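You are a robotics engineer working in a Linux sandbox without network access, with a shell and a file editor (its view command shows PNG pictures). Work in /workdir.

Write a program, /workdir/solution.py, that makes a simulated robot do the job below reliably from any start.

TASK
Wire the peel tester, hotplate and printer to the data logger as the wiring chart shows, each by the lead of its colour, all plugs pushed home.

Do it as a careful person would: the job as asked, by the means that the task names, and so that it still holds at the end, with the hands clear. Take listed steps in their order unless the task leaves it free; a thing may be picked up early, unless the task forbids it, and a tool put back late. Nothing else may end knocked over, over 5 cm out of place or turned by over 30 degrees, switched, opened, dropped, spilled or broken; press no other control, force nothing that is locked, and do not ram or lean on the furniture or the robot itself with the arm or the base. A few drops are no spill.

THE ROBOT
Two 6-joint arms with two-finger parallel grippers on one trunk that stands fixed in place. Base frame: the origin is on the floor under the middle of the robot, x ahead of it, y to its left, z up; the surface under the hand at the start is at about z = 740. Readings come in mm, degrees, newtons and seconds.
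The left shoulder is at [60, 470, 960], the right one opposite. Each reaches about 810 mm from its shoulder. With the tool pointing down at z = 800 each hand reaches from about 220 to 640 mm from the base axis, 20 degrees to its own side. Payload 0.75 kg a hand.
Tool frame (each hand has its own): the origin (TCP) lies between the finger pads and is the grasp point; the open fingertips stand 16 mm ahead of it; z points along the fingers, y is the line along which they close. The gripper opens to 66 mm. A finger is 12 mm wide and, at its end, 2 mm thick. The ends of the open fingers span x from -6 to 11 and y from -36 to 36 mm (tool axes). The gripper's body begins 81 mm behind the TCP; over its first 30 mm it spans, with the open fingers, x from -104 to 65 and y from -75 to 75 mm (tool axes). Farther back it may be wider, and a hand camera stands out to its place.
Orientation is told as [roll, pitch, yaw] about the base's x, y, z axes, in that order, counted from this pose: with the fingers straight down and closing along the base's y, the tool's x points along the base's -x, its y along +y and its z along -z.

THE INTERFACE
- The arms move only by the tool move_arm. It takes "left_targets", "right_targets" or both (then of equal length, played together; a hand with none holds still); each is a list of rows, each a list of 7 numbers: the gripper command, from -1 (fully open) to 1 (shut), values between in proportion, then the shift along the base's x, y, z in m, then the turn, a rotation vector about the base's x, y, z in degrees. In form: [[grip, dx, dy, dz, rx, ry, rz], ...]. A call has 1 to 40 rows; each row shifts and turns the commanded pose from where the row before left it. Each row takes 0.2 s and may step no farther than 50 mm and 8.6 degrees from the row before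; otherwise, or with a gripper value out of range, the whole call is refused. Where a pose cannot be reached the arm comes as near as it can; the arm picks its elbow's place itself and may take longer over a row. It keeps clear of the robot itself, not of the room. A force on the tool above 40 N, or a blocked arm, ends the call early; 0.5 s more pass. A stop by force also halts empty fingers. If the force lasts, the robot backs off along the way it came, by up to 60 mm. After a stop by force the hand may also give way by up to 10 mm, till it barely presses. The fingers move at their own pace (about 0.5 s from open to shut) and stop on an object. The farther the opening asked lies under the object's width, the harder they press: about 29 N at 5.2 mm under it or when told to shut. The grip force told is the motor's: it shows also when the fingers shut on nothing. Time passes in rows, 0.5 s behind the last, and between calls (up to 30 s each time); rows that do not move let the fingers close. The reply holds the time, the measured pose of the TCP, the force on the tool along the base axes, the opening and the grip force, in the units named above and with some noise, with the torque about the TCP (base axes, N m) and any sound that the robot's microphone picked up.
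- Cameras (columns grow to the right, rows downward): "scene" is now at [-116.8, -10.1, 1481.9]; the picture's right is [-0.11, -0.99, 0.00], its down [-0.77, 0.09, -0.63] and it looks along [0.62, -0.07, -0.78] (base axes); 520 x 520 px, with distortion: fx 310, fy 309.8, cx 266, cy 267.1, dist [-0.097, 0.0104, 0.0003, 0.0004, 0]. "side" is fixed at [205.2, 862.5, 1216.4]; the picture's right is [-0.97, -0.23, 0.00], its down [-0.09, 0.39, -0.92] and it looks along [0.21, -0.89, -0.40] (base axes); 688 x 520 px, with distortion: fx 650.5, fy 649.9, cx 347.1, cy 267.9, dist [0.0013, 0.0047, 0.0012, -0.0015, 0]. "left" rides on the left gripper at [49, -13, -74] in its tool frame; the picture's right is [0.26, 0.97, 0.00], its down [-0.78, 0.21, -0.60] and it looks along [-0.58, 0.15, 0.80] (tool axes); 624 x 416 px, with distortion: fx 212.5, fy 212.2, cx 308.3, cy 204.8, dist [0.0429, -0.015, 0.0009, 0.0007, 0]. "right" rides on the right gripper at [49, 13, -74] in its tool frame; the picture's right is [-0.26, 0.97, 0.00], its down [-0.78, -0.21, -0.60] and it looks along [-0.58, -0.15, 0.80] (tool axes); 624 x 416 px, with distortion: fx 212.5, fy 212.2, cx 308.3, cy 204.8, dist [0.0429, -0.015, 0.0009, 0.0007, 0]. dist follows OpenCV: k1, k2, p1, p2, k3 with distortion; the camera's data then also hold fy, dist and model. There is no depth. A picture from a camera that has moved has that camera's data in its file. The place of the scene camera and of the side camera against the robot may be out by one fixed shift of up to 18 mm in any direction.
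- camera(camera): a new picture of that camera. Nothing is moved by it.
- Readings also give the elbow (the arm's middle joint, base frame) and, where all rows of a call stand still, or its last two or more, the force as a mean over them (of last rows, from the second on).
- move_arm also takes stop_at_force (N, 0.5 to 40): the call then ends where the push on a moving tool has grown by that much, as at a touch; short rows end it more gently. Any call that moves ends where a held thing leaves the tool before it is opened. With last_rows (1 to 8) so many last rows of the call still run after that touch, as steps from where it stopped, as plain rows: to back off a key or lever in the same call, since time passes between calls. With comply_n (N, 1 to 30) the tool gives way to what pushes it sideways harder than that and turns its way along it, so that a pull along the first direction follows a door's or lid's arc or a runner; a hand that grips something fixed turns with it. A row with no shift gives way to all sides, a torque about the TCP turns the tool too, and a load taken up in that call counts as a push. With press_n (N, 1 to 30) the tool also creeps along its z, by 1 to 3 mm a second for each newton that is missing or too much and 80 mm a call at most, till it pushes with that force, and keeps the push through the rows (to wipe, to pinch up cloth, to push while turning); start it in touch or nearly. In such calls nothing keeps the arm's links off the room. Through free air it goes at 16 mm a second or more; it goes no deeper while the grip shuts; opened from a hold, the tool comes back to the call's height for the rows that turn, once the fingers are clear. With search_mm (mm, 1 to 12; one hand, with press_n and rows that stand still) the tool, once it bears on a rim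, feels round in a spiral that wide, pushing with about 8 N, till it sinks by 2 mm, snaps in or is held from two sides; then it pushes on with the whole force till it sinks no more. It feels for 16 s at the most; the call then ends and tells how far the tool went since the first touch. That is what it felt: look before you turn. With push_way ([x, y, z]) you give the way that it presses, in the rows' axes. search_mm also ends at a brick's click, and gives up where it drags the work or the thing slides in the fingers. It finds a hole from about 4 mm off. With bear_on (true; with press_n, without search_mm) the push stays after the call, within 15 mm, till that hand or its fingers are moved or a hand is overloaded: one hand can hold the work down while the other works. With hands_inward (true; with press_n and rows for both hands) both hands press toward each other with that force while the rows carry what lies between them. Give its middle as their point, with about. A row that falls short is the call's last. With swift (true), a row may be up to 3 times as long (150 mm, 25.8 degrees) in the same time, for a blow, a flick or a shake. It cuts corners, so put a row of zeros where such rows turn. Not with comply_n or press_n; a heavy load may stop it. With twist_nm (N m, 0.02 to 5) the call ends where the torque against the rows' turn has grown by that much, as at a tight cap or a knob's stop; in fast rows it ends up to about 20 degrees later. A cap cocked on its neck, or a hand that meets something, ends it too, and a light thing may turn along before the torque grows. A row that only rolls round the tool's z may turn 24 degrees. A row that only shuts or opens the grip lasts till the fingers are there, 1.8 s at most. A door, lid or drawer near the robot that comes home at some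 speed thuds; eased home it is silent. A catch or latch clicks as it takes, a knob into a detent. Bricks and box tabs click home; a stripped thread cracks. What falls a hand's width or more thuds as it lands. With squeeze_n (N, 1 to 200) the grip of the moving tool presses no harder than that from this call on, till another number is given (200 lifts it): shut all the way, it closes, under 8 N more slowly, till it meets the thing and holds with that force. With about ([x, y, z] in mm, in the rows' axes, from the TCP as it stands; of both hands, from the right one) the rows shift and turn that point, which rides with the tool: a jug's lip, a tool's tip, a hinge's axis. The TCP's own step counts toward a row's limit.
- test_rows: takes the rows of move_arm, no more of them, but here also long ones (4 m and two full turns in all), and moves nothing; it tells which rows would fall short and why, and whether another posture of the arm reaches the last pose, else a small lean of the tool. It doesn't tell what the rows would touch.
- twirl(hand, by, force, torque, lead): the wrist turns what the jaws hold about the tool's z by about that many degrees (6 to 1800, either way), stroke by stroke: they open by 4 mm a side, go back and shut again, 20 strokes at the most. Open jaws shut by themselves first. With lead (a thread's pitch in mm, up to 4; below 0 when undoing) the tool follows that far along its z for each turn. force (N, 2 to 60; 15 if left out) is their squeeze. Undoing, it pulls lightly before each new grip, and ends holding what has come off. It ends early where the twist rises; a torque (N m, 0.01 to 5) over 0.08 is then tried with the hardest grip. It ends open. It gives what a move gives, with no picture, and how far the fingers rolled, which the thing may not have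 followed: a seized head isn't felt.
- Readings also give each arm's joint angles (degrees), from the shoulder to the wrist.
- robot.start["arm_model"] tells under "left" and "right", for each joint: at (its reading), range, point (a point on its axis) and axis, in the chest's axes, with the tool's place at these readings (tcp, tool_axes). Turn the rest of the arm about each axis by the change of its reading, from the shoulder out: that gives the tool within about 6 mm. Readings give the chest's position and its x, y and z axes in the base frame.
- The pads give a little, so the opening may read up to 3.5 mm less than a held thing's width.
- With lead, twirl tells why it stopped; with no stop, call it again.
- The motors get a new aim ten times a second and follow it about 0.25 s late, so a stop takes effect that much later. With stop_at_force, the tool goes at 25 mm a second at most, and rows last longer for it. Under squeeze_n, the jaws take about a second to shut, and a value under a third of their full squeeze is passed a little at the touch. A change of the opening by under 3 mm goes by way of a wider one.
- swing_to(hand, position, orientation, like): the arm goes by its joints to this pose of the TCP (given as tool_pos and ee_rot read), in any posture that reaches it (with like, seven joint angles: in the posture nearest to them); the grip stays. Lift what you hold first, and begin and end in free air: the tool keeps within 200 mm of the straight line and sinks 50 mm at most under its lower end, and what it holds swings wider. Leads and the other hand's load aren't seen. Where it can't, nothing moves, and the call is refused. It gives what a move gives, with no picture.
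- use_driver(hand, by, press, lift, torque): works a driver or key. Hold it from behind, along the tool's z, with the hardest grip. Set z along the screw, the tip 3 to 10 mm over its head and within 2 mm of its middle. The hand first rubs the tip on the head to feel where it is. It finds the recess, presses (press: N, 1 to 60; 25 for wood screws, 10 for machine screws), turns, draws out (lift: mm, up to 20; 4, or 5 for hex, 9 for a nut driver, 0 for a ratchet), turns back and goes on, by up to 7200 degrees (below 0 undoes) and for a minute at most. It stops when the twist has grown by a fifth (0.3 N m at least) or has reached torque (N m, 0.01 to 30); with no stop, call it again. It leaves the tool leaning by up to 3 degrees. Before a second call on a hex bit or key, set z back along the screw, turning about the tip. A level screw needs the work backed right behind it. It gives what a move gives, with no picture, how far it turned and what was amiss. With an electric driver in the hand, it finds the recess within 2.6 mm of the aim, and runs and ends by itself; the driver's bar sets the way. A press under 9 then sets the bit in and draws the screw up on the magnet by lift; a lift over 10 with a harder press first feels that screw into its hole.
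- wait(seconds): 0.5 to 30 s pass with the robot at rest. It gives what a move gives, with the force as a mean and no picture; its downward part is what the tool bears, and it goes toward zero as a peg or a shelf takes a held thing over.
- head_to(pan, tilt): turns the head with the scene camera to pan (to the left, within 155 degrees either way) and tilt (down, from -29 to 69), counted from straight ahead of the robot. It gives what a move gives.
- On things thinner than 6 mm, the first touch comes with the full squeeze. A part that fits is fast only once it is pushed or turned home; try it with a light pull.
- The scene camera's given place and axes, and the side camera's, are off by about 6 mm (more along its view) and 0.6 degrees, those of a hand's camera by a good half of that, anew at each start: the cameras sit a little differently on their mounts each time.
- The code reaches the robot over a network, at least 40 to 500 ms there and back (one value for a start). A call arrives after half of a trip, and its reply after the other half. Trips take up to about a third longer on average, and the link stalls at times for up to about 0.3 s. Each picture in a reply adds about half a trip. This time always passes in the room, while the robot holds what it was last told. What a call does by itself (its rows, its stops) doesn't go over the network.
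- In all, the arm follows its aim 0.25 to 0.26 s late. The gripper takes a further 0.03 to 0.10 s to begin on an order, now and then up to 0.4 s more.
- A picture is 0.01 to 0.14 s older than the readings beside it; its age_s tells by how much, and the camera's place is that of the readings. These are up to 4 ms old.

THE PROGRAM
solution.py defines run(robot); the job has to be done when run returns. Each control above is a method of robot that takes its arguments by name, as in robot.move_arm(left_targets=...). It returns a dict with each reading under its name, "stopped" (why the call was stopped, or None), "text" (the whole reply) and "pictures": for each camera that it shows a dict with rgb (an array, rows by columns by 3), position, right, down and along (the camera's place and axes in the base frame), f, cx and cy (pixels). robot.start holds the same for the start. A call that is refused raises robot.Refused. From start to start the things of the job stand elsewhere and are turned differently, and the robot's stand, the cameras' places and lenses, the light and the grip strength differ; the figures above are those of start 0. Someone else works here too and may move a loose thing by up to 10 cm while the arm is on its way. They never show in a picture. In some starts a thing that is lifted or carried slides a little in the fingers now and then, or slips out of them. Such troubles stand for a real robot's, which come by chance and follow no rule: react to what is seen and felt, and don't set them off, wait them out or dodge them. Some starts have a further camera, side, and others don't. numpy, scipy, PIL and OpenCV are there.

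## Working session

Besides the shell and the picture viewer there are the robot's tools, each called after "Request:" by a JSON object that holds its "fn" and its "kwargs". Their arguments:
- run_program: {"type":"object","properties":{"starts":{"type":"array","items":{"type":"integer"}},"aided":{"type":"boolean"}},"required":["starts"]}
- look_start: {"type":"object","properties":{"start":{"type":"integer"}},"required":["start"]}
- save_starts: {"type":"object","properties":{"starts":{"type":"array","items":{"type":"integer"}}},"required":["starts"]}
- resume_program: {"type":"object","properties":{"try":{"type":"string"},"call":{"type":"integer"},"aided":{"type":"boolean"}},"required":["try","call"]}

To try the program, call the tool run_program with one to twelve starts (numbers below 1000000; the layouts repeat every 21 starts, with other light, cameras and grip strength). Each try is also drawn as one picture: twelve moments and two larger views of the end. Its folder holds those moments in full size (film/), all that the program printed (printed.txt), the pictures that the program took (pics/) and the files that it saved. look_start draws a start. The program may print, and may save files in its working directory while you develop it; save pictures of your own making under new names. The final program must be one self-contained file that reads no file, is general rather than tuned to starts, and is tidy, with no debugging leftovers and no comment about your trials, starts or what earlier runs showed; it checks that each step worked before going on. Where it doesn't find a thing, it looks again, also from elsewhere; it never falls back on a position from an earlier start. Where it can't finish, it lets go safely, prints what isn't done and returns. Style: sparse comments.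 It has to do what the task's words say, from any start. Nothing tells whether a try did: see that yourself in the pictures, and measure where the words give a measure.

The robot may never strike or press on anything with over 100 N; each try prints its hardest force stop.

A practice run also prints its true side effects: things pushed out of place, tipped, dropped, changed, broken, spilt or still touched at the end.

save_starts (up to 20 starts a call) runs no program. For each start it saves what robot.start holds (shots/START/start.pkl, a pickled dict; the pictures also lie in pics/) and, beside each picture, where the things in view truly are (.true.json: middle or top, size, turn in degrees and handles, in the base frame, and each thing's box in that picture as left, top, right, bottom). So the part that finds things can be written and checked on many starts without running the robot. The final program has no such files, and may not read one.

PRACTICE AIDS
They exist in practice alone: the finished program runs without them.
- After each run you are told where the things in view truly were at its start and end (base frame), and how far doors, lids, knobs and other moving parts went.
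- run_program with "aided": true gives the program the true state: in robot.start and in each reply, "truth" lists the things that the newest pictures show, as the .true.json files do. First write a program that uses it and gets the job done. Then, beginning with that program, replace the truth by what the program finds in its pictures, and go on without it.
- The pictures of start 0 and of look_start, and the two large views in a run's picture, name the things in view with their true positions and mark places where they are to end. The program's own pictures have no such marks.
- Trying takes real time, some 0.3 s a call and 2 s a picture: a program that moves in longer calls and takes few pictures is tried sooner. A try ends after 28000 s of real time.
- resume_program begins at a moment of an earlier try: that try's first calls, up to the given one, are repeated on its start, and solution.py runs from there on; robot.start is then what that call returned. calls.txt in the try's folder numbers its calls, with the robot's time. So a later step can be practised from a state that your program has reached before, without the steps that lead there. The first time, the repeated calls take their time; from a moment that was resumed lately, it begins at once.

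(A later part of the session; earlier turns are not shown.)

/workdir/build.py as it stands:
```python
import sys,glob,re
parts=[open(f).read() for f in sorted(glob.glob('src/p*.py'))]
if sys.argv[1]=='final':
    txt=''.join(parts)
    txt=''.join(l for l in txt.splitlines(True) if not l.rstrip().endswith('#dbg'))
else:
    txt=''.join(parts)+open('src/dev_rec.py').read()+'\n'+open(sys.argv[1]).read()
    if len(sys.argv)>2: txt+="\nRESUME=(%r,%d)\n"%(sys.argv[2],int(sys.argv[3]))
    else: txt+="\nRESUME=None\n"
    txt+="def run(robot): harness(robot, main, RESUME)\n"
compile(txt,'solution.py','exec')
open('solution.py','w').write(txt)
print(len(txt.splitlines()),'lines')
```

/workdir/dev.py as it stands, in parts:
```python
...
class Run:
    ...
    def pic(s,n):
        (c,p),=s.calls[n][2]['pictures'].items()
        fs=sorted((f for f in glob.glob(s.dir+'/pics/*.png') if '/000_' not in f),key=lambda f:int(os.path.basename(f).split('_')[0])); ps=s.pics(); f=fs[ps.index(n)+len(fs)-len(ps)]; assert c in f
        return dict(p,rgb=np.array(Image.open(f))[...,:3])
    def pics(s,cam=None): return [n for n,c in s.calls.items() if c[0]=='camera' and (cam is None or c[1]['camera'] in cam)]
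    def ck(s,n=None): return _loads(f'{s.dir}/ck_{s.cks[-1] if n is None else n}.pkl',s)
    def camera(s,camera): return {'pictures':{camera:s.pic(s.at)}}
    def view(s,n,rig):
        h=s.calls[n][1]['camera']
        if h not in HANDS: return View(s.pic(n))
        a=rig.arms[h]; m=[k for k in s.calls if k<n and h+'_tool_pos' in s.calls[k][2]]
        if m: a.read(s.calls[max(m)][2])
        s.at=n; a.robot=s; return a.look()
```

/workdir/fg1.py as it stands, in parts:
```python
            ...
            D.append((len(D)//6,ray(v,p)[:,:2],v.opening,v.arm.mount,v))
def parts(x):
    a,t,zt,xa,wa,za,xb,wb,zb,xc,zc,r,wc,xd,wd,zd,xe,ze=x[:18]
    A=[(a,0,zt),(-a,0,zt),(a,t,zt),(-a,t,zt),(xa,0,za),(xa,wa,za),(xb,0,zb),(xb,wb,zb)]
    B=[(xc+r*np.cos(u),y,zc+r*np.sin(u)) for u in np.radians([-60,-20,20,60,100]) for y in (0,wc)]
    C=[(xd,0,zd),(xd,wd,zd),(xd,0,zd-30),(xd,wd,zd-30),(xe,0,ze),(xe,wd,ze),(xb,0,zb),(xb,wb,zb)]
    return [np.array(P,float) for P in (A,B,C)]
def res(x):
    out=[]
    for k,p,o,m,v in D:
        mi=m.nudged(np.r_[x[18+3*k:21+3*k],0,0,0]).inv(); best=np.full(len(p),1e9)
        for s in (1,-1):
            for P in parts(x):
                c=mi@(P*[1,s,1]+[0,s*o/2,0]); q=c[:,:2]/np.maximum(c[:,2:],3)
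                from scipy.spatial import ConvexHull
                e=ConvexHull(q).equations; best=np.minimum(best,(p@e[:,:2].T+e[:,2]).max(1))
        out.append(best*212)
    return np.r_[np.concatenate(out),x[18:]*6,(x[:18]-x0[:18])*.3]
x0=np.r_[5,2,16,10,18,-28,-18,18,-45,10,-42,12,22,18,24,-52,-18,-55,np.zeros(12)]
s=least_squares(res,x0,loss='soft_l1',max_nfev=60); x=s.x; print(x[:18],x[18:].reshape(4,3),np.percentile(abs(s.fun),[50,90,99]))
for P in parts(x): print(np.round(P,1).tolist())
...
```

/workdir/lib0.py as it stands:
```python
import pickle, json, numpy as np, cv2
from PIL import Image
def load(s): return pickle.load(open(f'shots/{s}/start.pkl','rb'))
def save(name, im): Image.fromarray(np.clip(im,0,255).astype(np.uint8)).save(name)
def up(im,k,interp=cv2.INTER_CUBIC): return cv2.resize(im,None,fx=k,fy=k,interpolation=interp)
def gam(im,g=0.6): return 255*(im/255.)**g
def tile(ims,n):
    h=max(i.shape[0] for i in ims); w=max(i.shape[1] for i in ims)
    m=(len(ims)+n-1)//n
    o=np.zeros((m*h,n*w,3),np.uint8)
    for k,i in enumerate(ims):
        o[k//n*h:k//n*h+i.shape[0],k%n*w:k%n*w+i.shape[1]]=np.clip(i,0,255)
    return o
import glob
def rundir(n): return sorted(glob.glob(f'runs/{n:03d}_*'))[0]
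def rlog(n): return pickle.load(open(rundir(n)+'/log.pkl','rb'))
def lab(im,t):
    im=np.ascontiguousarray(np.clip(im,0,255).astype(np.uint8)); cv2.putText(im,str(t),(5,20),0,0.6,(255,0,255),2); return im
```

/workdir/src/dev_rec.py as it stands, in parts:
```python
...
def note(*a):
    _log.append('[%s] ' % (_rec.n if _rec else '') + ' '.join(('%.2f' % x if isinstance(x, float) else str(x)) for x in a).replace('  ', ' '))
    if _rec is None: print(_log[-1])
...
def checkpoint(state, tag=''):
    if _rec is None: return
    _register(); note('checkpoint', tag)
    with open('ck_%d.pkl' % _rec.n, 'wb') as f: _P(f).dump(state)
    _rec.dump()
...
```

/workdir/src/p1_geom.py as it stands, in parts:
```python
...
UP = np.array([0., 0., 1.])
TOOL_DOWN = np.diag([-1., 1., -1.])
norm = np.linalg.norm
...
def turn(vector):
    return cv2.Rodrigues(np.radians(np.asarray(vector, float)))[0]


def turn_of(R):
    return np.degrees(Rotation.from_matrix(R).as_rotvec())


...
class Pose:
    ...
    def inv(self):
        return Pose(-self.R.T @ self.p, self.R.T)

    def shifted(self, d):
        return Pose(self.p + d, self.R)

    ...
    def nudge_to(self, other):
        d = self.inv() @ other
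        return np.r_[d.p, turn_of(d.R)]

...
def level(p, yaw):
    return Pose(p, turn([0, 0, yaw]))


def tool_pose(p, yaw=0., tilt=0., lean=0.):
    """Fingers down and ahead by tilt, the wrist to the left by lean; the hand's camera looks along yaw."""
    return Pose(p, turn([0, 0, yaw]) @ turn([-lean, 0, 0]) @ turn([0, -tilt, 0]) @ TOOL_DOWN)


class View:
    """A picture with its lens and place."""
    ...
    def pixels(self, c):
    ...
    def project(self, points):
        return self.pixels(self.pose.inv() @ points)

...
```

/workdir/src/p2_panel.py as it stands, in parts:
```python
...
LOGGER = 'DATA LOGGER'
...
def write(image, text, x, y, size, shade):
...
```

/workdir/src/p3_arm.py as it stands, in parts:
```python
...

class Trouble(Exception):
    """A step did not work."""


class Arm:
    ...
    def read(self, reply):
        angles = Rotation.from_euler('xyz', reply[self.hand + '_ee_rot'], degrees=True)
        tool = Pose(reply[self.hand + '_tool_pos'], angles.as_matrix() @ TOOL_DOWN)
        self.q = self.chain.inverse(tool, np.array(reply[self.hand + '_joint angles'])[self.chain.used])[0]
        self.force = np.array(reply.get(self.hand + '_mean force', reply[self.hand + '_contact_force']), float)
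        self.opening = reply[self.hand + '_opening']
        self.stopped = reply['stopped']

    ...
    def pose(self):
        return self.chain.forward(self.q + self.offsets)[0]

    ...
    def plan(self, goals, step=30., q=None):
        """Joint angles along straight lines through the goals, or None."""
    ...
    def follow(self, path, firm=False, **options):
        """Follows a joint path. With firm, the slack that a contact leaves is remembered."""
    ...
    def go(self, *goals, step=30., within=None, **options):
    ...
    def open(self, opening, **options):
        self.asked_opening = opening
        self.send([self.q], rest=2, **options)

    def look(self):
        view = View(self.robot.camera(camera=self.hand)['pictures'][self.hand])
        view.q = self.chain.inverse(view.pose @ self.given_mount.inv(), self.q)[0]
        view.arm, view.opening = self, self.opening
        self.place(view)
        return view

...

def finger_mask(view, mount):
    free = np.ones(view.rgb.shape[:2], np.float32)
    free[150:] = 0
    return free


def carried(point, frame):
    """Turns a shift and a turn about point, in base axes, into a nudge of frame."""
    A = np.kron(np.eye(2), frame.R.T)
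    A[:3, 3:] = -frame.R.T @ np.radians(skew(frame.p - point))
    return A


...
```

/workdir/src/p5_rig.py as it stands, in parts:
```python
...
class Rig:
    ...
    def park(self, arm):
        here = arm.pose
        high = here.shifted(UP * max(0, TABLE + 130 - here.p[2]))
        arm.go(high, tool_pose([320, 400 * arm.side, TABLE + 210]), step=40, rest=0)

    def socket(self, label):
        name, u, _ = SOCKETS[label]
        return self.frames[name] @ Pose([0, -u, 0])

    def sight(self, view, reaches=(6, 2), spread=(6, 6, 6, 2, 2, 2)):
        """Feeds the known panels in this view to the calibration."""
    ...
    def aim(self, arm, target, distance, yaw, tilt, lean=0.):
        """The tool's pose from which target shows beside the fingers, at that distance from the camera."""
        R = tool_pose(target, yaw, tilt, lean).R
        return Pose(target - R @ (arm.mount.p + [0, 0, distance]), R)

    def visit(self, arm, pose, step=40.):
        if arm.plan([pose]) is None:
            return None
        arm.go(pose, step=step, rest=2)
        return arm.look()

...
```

```bash
cd /workdir; python3 - <<'E'
s=open('fg1.py').read()
a=s.index('def parts(x):'); b=s.index('def res(x):')
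s=s[:a]+'''def parts(x):
    a,a2,t,zt,xa,wa,za,xb,wb,zb,xc,zc,r,wc,xd,wd,zd,xe,ze,k,y0,xf=x[:22]
    i=lambda z:y0+k*(16-z)/70
    A=[(a,y0,zt),(a2,y0,zt),(a,t,zt),(a2,t,zt),(xa,i(za),za),(xa,wa,za),(xb,i(zb),zb),(xb,wb,zb)]
    B=[(xc+r*np.cos(u),y,zc+r*np.sin(u)) for u in np.radians([-60,-20,20,60,100]) for y in (i(zc),wc)]
    C=[(xd,i(zd),zd),(xd,wd,zd),(xf,i(zd-20),zd-20),(xf,wd,zd-20),(xe,i(ze),ze),(xe,wd,ze),(xb,i(zb),zb),(xb,wb,zb)]
    return [np.array(P,float) for P in (A,B,C)]
'''+s[b:]
s=s.replace('x[18+3*k:21+3*k]','x[22+3*k:25+3*k]').replace('x[18:]*6,(x[:18]-x0[:18])*.3','x[22:]*20,(x[:22]-x0[:22])*.3').replace('x[:18],x[18:]','x[:22],x[22:]')
s=s.replace('x0=np.r_[5,2,16,10,18,-28,-18,18,-45,10,-42,12,22,18,24,-52,-18,-55,','x0=np.r_[7,-3,2,15,20,20,-38,-12,20,-52,17,-51,10,28,22,28,-61,-10,-60,4.5,0,22,')
open('fg1.py','w').write(s)
E
python3 fg1.py | tail -7
```

```text
[  7.98  -1.04   0.41  15.55  19.91  23.02 -37.41 -24.74  20.   -55.73  17.84 -50.49  10.59  25.31  20.77  25.07 -59.34  -8.26 -65.28   3.7    2.85  20.39] [[ 0.48 -0.62  0.71]
 [ 0.19  1.4  -0.9 ]
 [-1.64  0.07  0.1 ]
 [-1.12 -0.06 -0.52]] [ 0.73  2.71 11.21]
[[8.0, 2.8, 15.5], [-1.0, 2.8, 15.5], [8.0, 0.4, 15.5], [-1.0, 0.4, 15.5], [19.9, 5.7, -37.4], [19.9, 23.0, -37.4], [-24.7, 6.6, -55.7], [-24.7, 20.0, -55.7]]
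[[23.1, 6.4, -59.7], [23.1, 25.3, -59.7], [27.8, 6.4, -54.1], [27.8, 25.3, -54.1], [27.8, 6.4, -46.9], [27.8, 25.3, -46.9], [23.1, 6.4, -41.3], [23.1, 25.3, -41.3], [16.0, 6.4, -40.1], [16.0, 25.3, -40.1]]
[[20.8, 6.8, -59.3], [20.8, 25.1, -59.3], [20.4, 7.9, -79.3], [20.4, 25.1, -79.3], [-8.3, 7.1, -65.3], [-8.3, 25.1, -65.3], [-24.7, 6.6, -55.7], [-24.7, 20.0, -55.7]]
```

View /workdir/v/a.png

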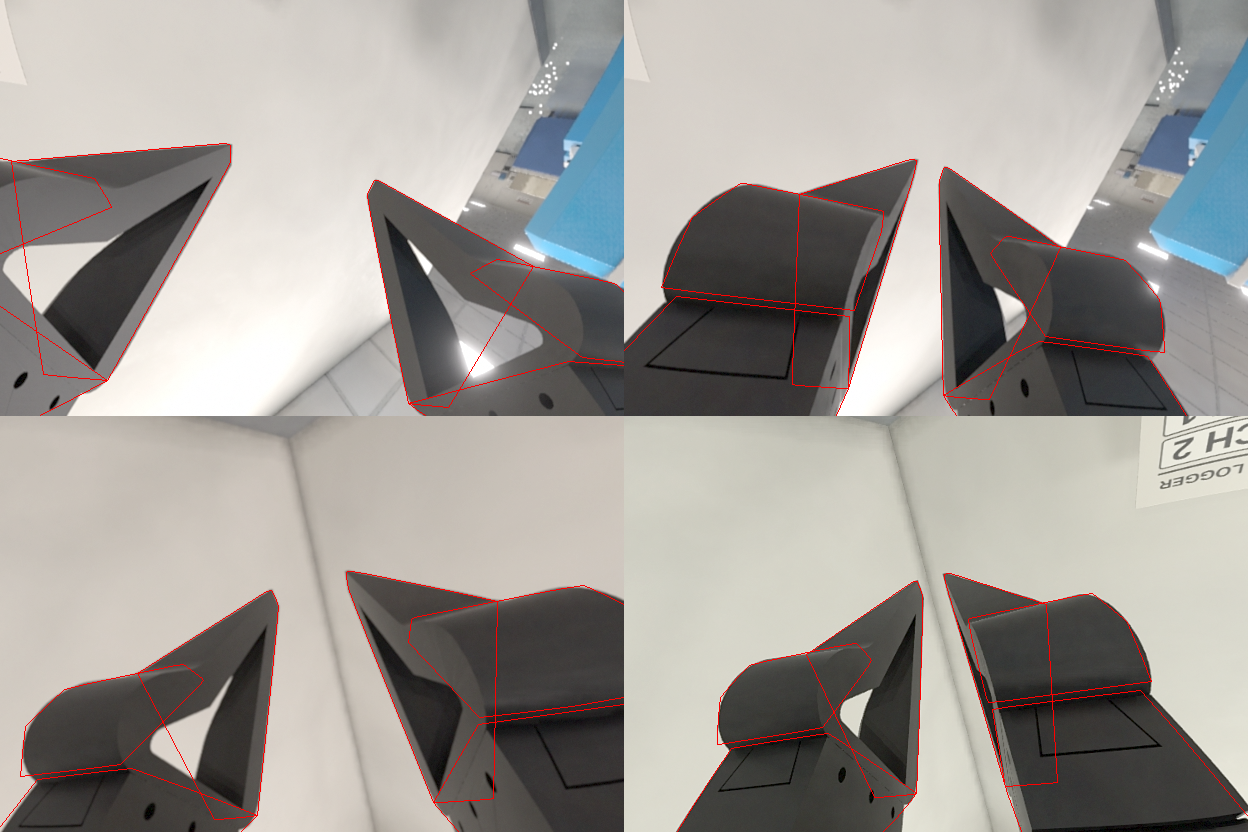

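```bash
cd /workdir; python3 - <<'E'
s=open('src/p3_arm.py').read()
a=s.index('def finger_mask'); b=s.index('def carried')
s=s[:a]+'''def finger_mask(view, mount):
    free = np.ones(view.rgb.shape[:2], np.uint8)
    for side, part in itertools.product((1, -1), FINGER):
        corners = np.array([[x, side * (y + view.opening / 2), z] for x, *ys, z in part for y in ys])
        t = np.linspace(0, 1, 9)[:, None, None, None]
        uv = view.pixels(mount.inv() @ (corners[:, None] * t + corners * (1 - t)).reshape(-1, 3))
        cv2.fillConvexPoly(free, cv2.convexHull(uv[uv[:, 0] > -3e3].astype(np.int32)), 0)
    return cv2.erode(free, np.ones((7, 7), np.uint8)).astype(np.float32)


'''+s[b:]
s=s.replace('''

class Trouble''','''
# Convex parts of a finger in the tool's axes: x, y inside and outside of the shut finger, z.
FINGER = ([(8, 0.4, 2.8, 15.5), (-1, 0.4, 2.8, 15.5), (20, 5.7, 23, -37.5), (20, 6.8, 20, -59), (-24.7, 6.6, 20, -55.7)],
          [(23, 6.4, 25.3, -60), (28, 6.4, 25.3, -54), (28, 6.4, 25.3, -47), (23, 6.4, 25.3, -41), (16, 6.4, 25.3, -40)],
          [(21, 6.8, 25, -56), (20.4, 8, 25, -79), (-8.3, 7, 25, -65), (-24.7, 6.6, 20, -55.7)])


class Trouble''',1)
open('src/p3_arm.py','w').write(s)
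E
python3 -c "
exec(open('dev.py').read())
R=Run('006_start1'); v=View(R.pic(70)); g=v.rgb
m=(g[...,1]>1.25*g[...,0])&(g[...,1]>1.1*g[...,2]); m=cv2.erode(m.astype(np.uint8),np.ones((3,3)))
n,l,st,c=cv2.connectedComponentsWithStats(m)
K=np.array([[v.f[0],0,v.centre[0]],[0,v.f[1],v.centre[1]],[0,0,1]])
x=cv2.undistortPoints(c[1:].reshape(-1,1,2),K,v.dist).reshape(-1,2); d=np.c_[x,np.ones(len(x))]@v.pose.R.T
print(v.pose.p+d*((746-v.pose.p[2])/d[:,2])[:,None], st[1:,4])
save('v/a.png',gam(up(g[130:360,40:480],2.5),.7))
"
```

```text
[[ 396.95 -271.82  746.  ]
 [ 356.84 -277.33  746.  ]] [26 26]
```

View /workdir/v/a.png

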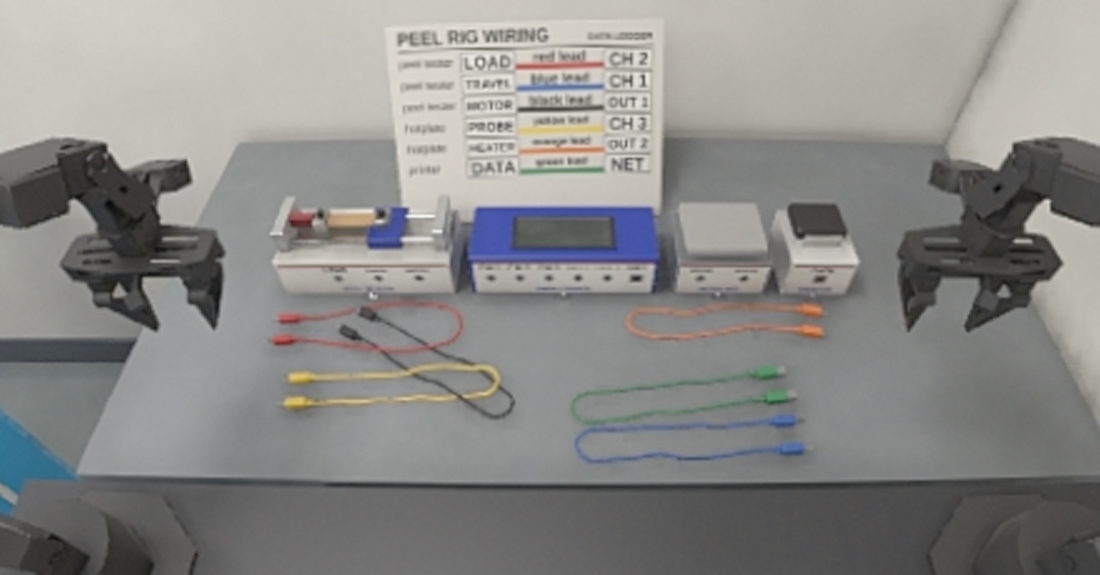

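```bash
cd /workdir; cat > e2.py <<'E'
def truth(robot, name, near):
    T=[t for t in robot.truth if t['name']==name+' plug']
    t=min(T,key=lambda t:norm(np.array(t['centre'])-near)); return np.array(t['centre'],float), t['yaw']+90, t['tilt']
def main(robot, rig):
    L, R = rig.arms['left'], rig.arms['right']
    for a, p, h in ((R,[357,-280,746],-82),(R,[460,-354,746],-103),(L,[444,401,746],93)):
        p=np.array(p,float)
        for dist, yaw, tilt in ((190,0,0),(125,0,0),(125,-70*a.side,0),(125,-90*a.side,45),(125,-150*a.side,45)):
            pose = rig.aim(a, p, dist, h+yaw, tilt)
            if pose.p[0]>490: continue
            a.go(a.pose.shifted(UP*50)); 
            v = rig.visit(a, pose); note(a.hand, p, dist, yaw, tilt, v is not None)
        rig.park(a)
    checkpoint(rig)
    a=L; p=np.array([484,404,746.]); h=93; d=turn([0,0,h])[:,0]
    g=tool_pose(p-4*d+UP*11.7, h, 15)
    a.asked_opening=30
    a.go(g.shifted(UP*60)); a.go(g.shifted(UP*25)); a.look(); a.go(g, within=0.7); note('grasp', a.pose.nudge_to(g), a.force); a.look()
    a.open(0); note(a.opening); a.look(); hold=a.pose.inv()@level(p,h)
    a.go(a.pose.shifted(UP*30)); a.look(); robot.camera(camera='scene')
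    s=rig.socket('LOAD')
    a.go(s@Pose([-26-25,0,0])@hold.inv(), step=20, within=0.7); v=a.look(); rig.sight(v); note(truth(robot,'red',s.p), (a.pose@hold).p, s.p)
    robot.camera(camera='scene'); robot.camera(camera='side')
    a.go(s@Pose([-26-6,0,0])@hold.inv(), step=5, within=0.4); v=a.look(); rig.sight(v); note(truth(robot,'red',s.p), (a.pose@hold).p, s.p)
    rig.hold=hold
    checkpoint(rig)
    for k in range(12):
        goal=s@Pose([-26-3+3*k,0,0])@hold.inv()
        r=a.follow(a.plan([goal],3), firm=True); v=a.look()
        note(k, (s.inv()@a.pose@hold).p, turn_of((s.inv()@a.pose@hold).R), a.force, a.slack, truth(robot,'red',s.p), a.stopped, [l for l in r['text'].split('\n') if not l.startswith(('left_','right_','chest','head','clock'))])
        if a.stopped or a.force[0]<-22: break
    robot.camera(camera='side')
E
python3 build.py e2.py 006_start1 70
```

```text
717 lines
```

Request:
{"fn": "resume_program", "kwargs": {"try": "006_start1", "call": 70, "aided": true}}

```text
start 1: the program ran to its end; ended at 166 s after 43 calls; force stops 1, the hardest at 40 N; side effects: none; picture: runs/007_start1/film.png
truly, at the start (base frame, mm): red lead middle [470.0, 255.0, 744.0]; red plug middle [444.0, 401.0, 746.0], turned 3.0 degrees; red plug middle [484.0, 404.0, 746.0], turned 3.0 degrees; blue lead middle [286.0, -138.0, 742.0]; blue plug middle [273.0, -289.0, 746.0], turned -177.0 degrees; blue plug middle [313.0, -287.0, 746.0], turned -177.0 degrees; black lead middle [398.0, 169.0, 743.0]; black plug middle [457.0, 306.0, 746.0], turned -29.0 degrees; black plug middle [492.0, 285.0, 746.0], turned -28.0 degrees; yellow lead middle [369.0, 207.0, 744.0]; yellow plug middle [339.0, 355.0, 746.0], turned 4.0 degrees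; yellow plug middle [378.0, 359.0, 746.0], turned 4.0 degrees; orange lead middle [484.0, -212.0, 742.0]; orange plug middle [460.0, -354.0, 746.0], turned 167.0 degrees; orange plug middle [499.0, -363.0, 746.0], turned 167.0 degrees; green lead middle [350.0, -131.0, 742.0]
truly, at the end (base frame, mm): red lead middle [470.0, 255.0, 744.0]; red plug middle [444.0, 401.0, 746.0], turned 3.0 degrees; red plug middle [484.0, 404.0, 746.0], turned 3.0 degrees; blue lead middle [286.0, -138.0, 742.0]; blue plug middle [273.0, -289.0, 746.0], turned -177.0 degrees; blue plug middle [313.0, -287.0, 746.0], turned -177.0 degrees; black lead middle [398.0, 169.0, 743.0]; black plug middle [457.0, 306.0, 746.0], turned -29.0 degrees; black plug middle [492.0, 285.0, 746.0], turned -28.0 degrees; yellow lead middle [369.0, 207.0, 744.0]; yellow plug middle [339.0, 355.0, 746.0], turned 4.0 degrees; yellow plug middle [378.0, 359.0, 746.0], turned 4.0 degrees; orange lead middle [484.0, -212.0, 742.0]; orange plug middle [460.0, -354.0, 746.0], turned 167.0 degrees; orange plug middle [499.0, -363.0, 746.0], turned 167.0 degrees; green lead middle [350.0, -131.0, 742.0]
in(r, _loads('/workdir/runs/%s/ck_%d.pkl' % resume, r))
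               ~~~~^^^^^^^^^^^^^^^^^^^^^^^^^^^^^^^^^^^^^^^^^^^^^^^^^^^^^
  File "solution.py", line 700, in main
    a.go(g.shifted(UP*60)); a.go(g.shifted(UP*25)); a.look(); a.go(g, within=0.7); note('grasp', a.pose.nudge_to(g), a.force); a.look()
                                                              ~~~~^^^^^^^^^^^^^^^
  File "solution.py", line 449, in go
    raise Trouble('the %s arm was stopped: %s' % (self.hand, self.stopped))
sol.Trouble: the left arm was stopped: stopped in row 2 (left hand): the force on the tool passed its limit at 40 N (the readings are from after the stop); the commanded pose is now the measured one
```

```bash
cd /workdir; cat runs/007_start1/log.txt | head -30; python3 -c "
exec(open('dev.py').read())
R=Run('007'); rig=R.ck(); a=rig.arms['left']
for n in range(max(R.calls)-5,max(R.calls)+1):
    c=R.calls[n]
    if c[0]=='move_arm':
        a.read(c[2]); print(n,a.pose.p,turn_of(a.pose.R@TOOL_DOWN.T),a.q,a.force,np.array(c[1]['left_targets'])[:,1:]*[1000,1000,1000,1,1,1])
print(c[2]['text'][-600:])
ps=R.pics(); print(ps)
save('v/a.png',tile([lab(gam(R.pic(i)['rgb'],.7),i) for i in ps],3))
"
```

```text
[73] right [ 357. -280. 746.] 190 0 0 True
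[76] right [ 357. -280. 746.] 125 0 0 True
[79] right [ 357. -280. 746.] 125 70 0 True
[80] right [ 357. -280. 746.] 125 90 45 False
[83] right [ 357. -280. 746.] 125 150 45 True
[87] right [ 460. -354. 746.] 190 0 0 True
[90] right [ 460. -354. 746.] 125 0 0 True
[93] right [ 460. -354. 746.] 125 90 45 True
[94] right [ 460. -354. 746.] 125 150 45 False
[98] left [444. 401. 746.] 190 0 0 True
[101] left [444. 401. 746.] 125 0 0 True
[104] left [444. 401. 746.] 125 -70 0 True
[105] left [444. 401. 746.] 125 -90 45 False
[108] left [444. 401. 746.] 125 -150 45 True
[109] checkpoint 
[113] Traceback (most recent call last):
 File "solution.py", line 676, in harness
  if resume: main(r, _loads('/workdir/runs/%s/ck_%d.pkl' % resume, r))
        ~~~~^^^^^^^^^^^^^^^^^^^^^^^^^^^^^^^^^^^^^^^^^^^^^^^^^^^^^
 File "solution.py", line 700, in main
  a.go(g.shifted(UP*60)); a.go(g.shifted(UP*25)); a.look(); a.go(g, within=0.7); note('grasp', a.pose.nudge_to(g), a.force); a.look()
                               ~~~~^^^^^^^^^^^^^^^
 File "solution.py", line 449, in go
  raise Trouble('the %s arm was stopped: %s' % (self.hand, self.stopped))
sol.Trouble: the left arm was stopped: stopped in row 2 (left hand): the force on the tool passed its limit at 40 N (the readings are from after the stop); the commanded pose is now the measured one

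[113] wall 39.30 in calls 37.72
109 [326.99 399.97 958.1 ] [ 0.89 -0.78 -1.18] [ 15.04 -12.2  122.83  -0.99  70.67  18.53] [ 0.2  0.9 -2.7] [[  5.88   1.61  38.86   0.61  -1.76  -0.2 ]
 [ -1.41   0.05  26.25   0.14   0.22  -0.11]
 [-17.94  -4.14   0.6    2.12   4.68   4.18]
 [-11.53  -0.67   5.77   2.15   3.72   4.37]
 [-11.64  -0.36   5.71   2.23   3.75   4.42]
 [-11.65  -0.04   5.75   2.3    3.74   4.47]
 [-12.69  -0.31   5.77   2.25   3.99   4.36]
 [ -4.74   0.25  11.98   2.35   2.53   4.59]
 [-11.41   0.17   6.43   2.28   3.54   4.62]
 [-11.3   -0.     6.66   2.22   3.47   4.6 ]
 [-11.24  -0.16   6.76   2.17   3.43   4.57]
 [-11.2   -0.32   6.84   2.13   3.41   4.54]
 [-11.18  -0.45   6.88   2.09   3.4    4.51]
 [-11.15  -0.55   6.89   2.07   3.4    4.49]]
110 [480.8  403.49 808.49] [ 13.37 -11.01  92.7 ] [ 15.2   31.46  95.94 -16.44  61.56 122.18] [-4.   1.9  1.5] [[ 11.16  -0.28 -16.87   1.15   0.45   5.85]
 [  9.87   0.09  -9.01   0.88  -0.8    5.85]
 [  9.86   0.11  -9.     0.88  -0.8    5.85]
 [  9.85   0.12  -8.99   0.88  -0.81   5.85]
 [  9.84   0.13  -8.98   0.88  -0.81   5.85]
 [  9.83   0.13  -8.97   0.88  -0.82   5.85]
 [  9.82   0.13  -8.95   0.88  -0.82   5.85]
 [  9.81   0.13  -8.94   0.88  -0.82   5.84]
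 [  9.8    0.13  -8.93   0.88  -0.82   5.84]
 [  9.78   0.12  -8.91   0.87  -0.83   5.84]
 [  9.17   0.37  -8.85   0.95  -0.66   5.87]
 [  9.52   2.22  -8.82   0.96  -0.68   6.15]
 [  9.89   1.1   -8.86   0.9   -0.84   5.97]
 [  9.71   0.15  -8.85   0.9   -0.83   5.82]
 [  9.69   0.13  -8.85   0.89  -0.83   5.82]
 [  9.67   0.12  -8.84   0.88  -0.83   5.82]
 [  0.     0.     0.     0.     0.     0.  ]]
111 [483.32 400.2  783.54] [ 12.53 -11.22  92.24] [ 15.46  34.48  96.23 -17.01  57.64 123.15] [ 1.2 -0.2  1.7] [[ -2.86  -2.6  -30.15  -0.19  -0.34  -0.67]
 [  0.     0.     0.     0.     0.     0.  ]]
113 [483.93 399.69 773.9 ] [ 12.23 -11.72  92.54] [ 15.61  35.6   96.5  -17.67  56.   124.38] [-0.5  0.  -0.5] [[  0.58   0.08 -25.86   0.04  -0.48   0.1 ]
 [  0.     0.     0.     0.     0.     0.  ]]
ht_contact_force: [0.7, 0.4, 0.3]
right_moment: [-0.04, 0.06, 0.03]
right_opening: 65.7
right_gripper_force: 0.1
right_joint angles: [15.6, -13.3, 0.0, 123.9, -0.6, 67.5, 17.3]
right_elbow: [48.1, -472.5, 1266.2]
left joints allow a turn about the tool's z of: [300.0, -50.0]
chest position: [-0.0, -0.1, 960.1]
chest axes: [[1.0, 0.0, 0.0], [0.0, 1.0, 0.0], [0.0, 0.0, 1.0]]
head pan, tilt: [0.2, 52.5]
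stops so far: 1, the hardest at 40 N
stopped in row 2 (left hand): the force on the tool passed its limit at 40 N (the readings are from after the stop); the commanded pose is now the measured one
[73, 76, 79, 83, 87, 90, 93, 98, 101, 104, 108, 112]
```

View /workdir/v/a.png

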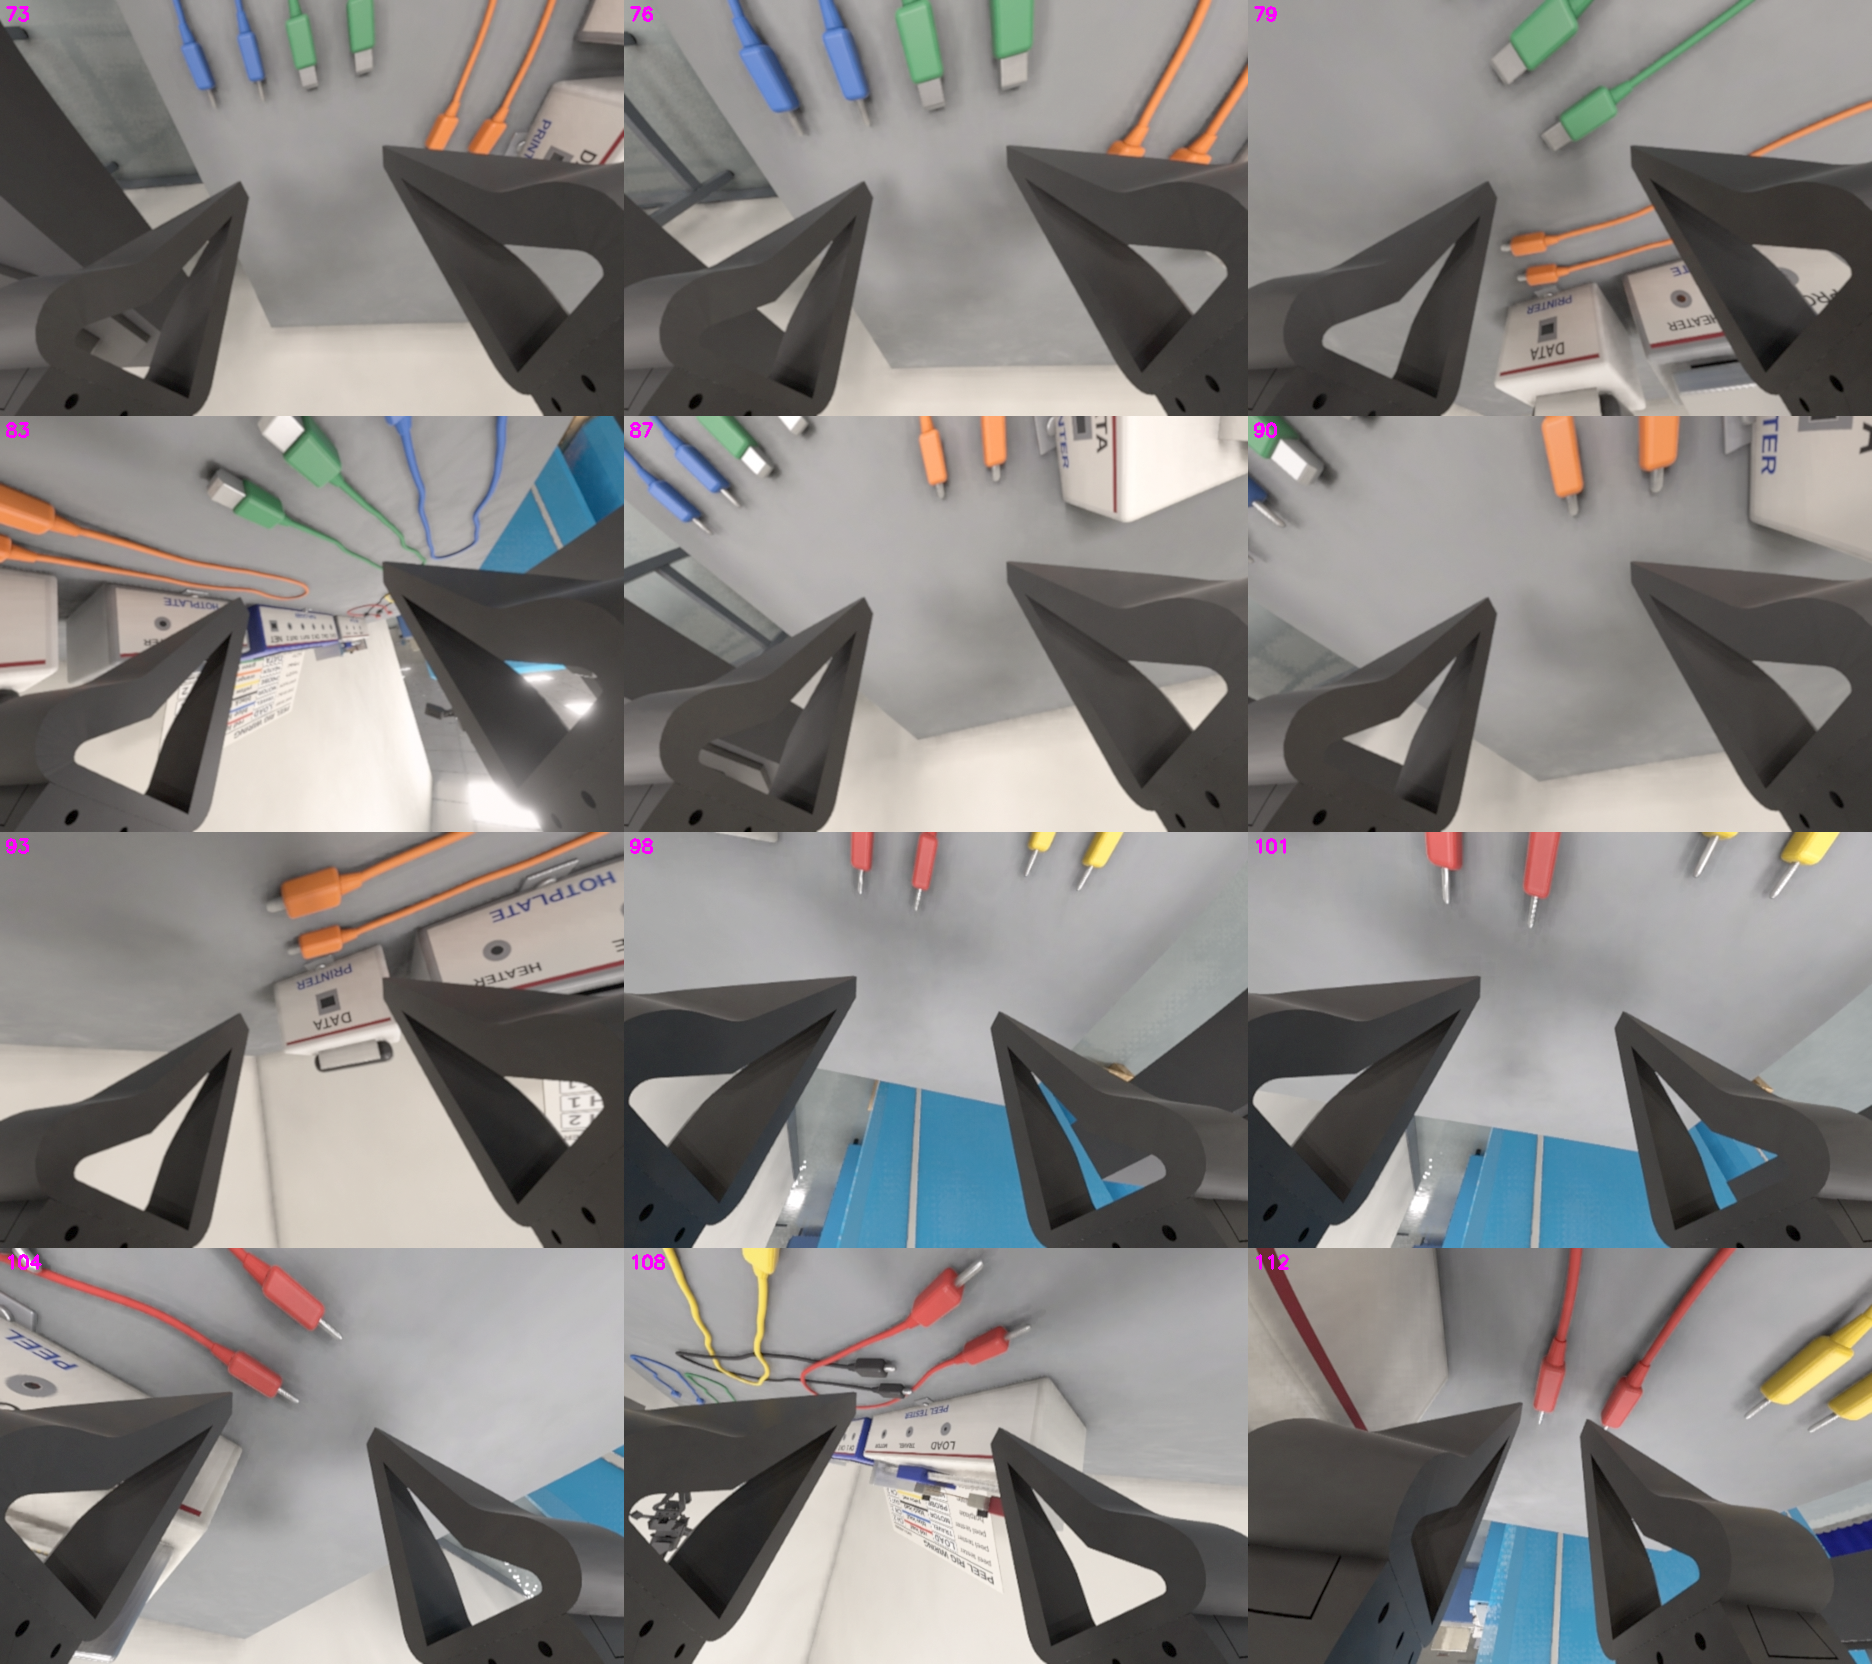

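```bash
cd /workdir; ls runs/007_start1/film; python3 -c "
from PIL import Image; print(Image.open('runs/007_start1/film.png').size)
import glob
for f in sorted(glob.glob('runs/007_start1/film/*')): print(f,Image.open(f).size)"
```

```text
00_0s.png
01_15s.png
02_35s.png
03_47s.png
04_60s.png
05_72s.png
06_88s.png
07_93s.png
08_107s.png
09_124s.png
10_150s.png
11_166s.png
(1280, 1000)
runs/007_start1/film/00_0s.png (640, 400)
runs/007_start1/film/01_15s.png (640, 400)
runs/007_start1/film/02_35s.png (640, 400)
runs/007_start1/film/03_47s.png (640, 400)
runs/007_start1/film/04_60s.png (640, 400)
runs/007_start1/film/05_72s.png (640, 400)
runs/007_start1/film/06_88s.png (640, 400)
runs/007_start1/film/07_93s.png (640, 400)
runs/007_start1/film/08_107s.png (640, 400)
runs/007_start1/film/09_124s.png (640, 400)
runs/007_start1/film/10_150s.png (640, 400)
runs/007_start1/film/11_166s.png (640, 400)
```

View /workdir/runs/007_start1/film.png

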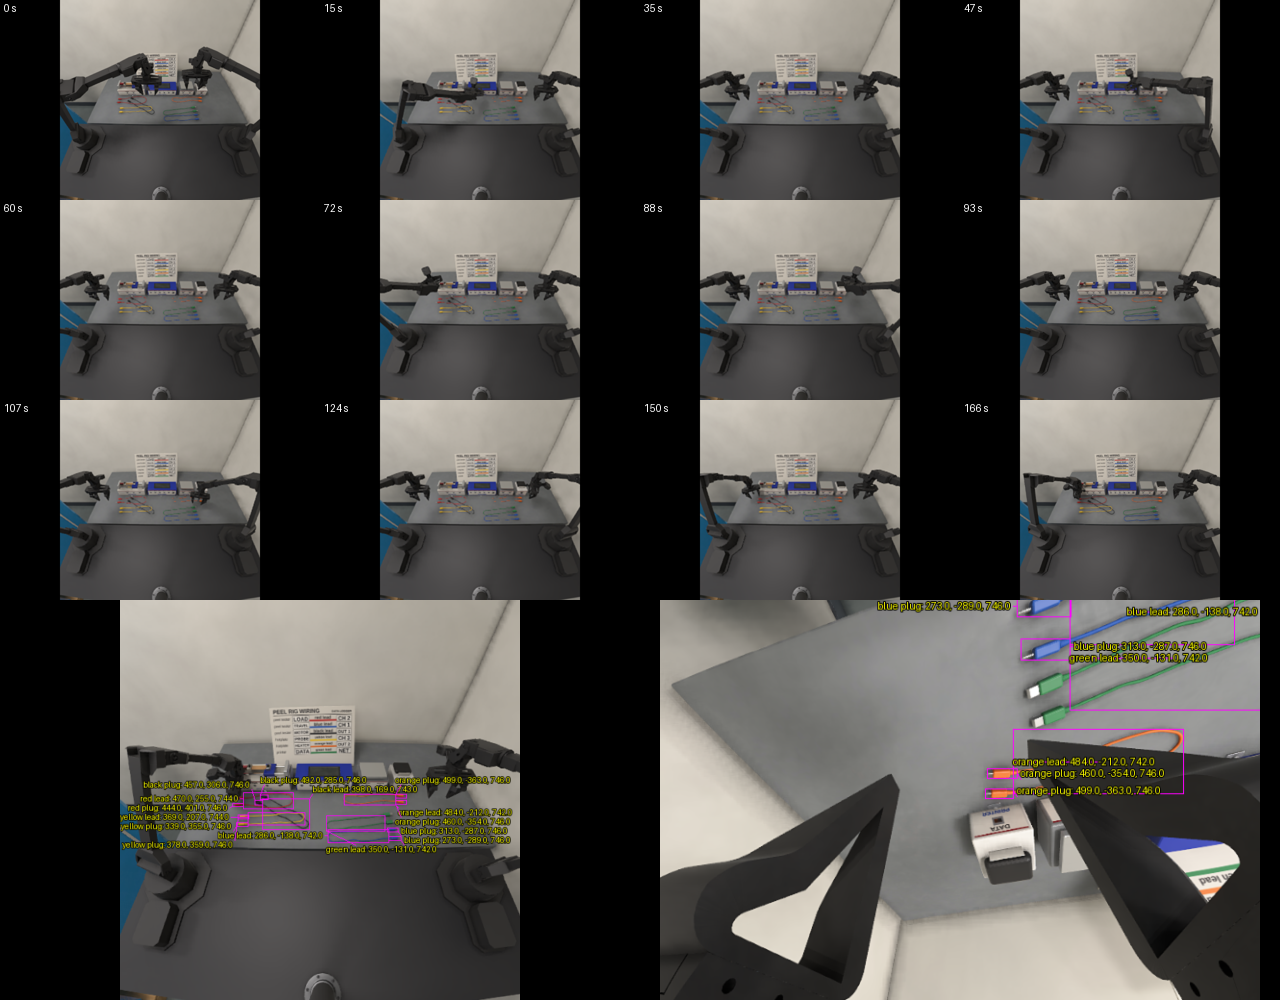

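```bash
cd /workdir; cat > bx.py <<'E'
exec(open('dev.py').read())
R=Run('006_start1'); rig=R.ck()
B={'PEEL TESTER':[(0,80,-125,125,-35,35),(8,72,95,122,35,72),(8,72,-122,-95,35,72)],LOGGER:[(0,90,-133,133,-35,40)],'HOTPLATE':[(0,100,-65,65,-35,35),(8,92,-58,58,35,52)],'PRINTER':[(0,90,-45,45,-35,35),(20,70,-30,30,35,55)]}
def draw(v,k=2):
    im=np.ascontiguousarray(up(gam(v.rgb,.8),k).clip(0,255).astype(np.uint8))
    for n,bs in B.items():
        for b in bs:
            C=np.array(list(itertools.product(b[:2],b[2:4],b[4:])),float)
            for i in range(8):
                for j in range(i):
                    if bin(i^j).count('1')==1:
                        t=np.linspace(0,1,12)[:,None]; uv=v.project(rig.frames[n]@(C[i]*t+C[j]*(1-t)))
                        if uv.min()>-2000: cv2.polylines(im,[((uv+.5)*k-.5).astype(np.int32)],False,(0,255,0))
    return im
st=load(1); print(list(st['pictures']))
a=draw(R.view(15,rig)); b=draw(R.view(32,rig)); c=draw(View(R.pic(70)),3)[450:950,300:1300]; d=draw(View(st['pictures']['side']),2)[200:,:700]
save('v/a.png',np.vstack([tile([a[:520,150:1100],b[:520,150:1100]],2)[:,:1700],np.pad(c,((0,0),(0,700),(0,0)))]))
save('v/b.png',d)
E
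python3 bx.py
```

```text
['scene', 'right', 'left', 'side']
```

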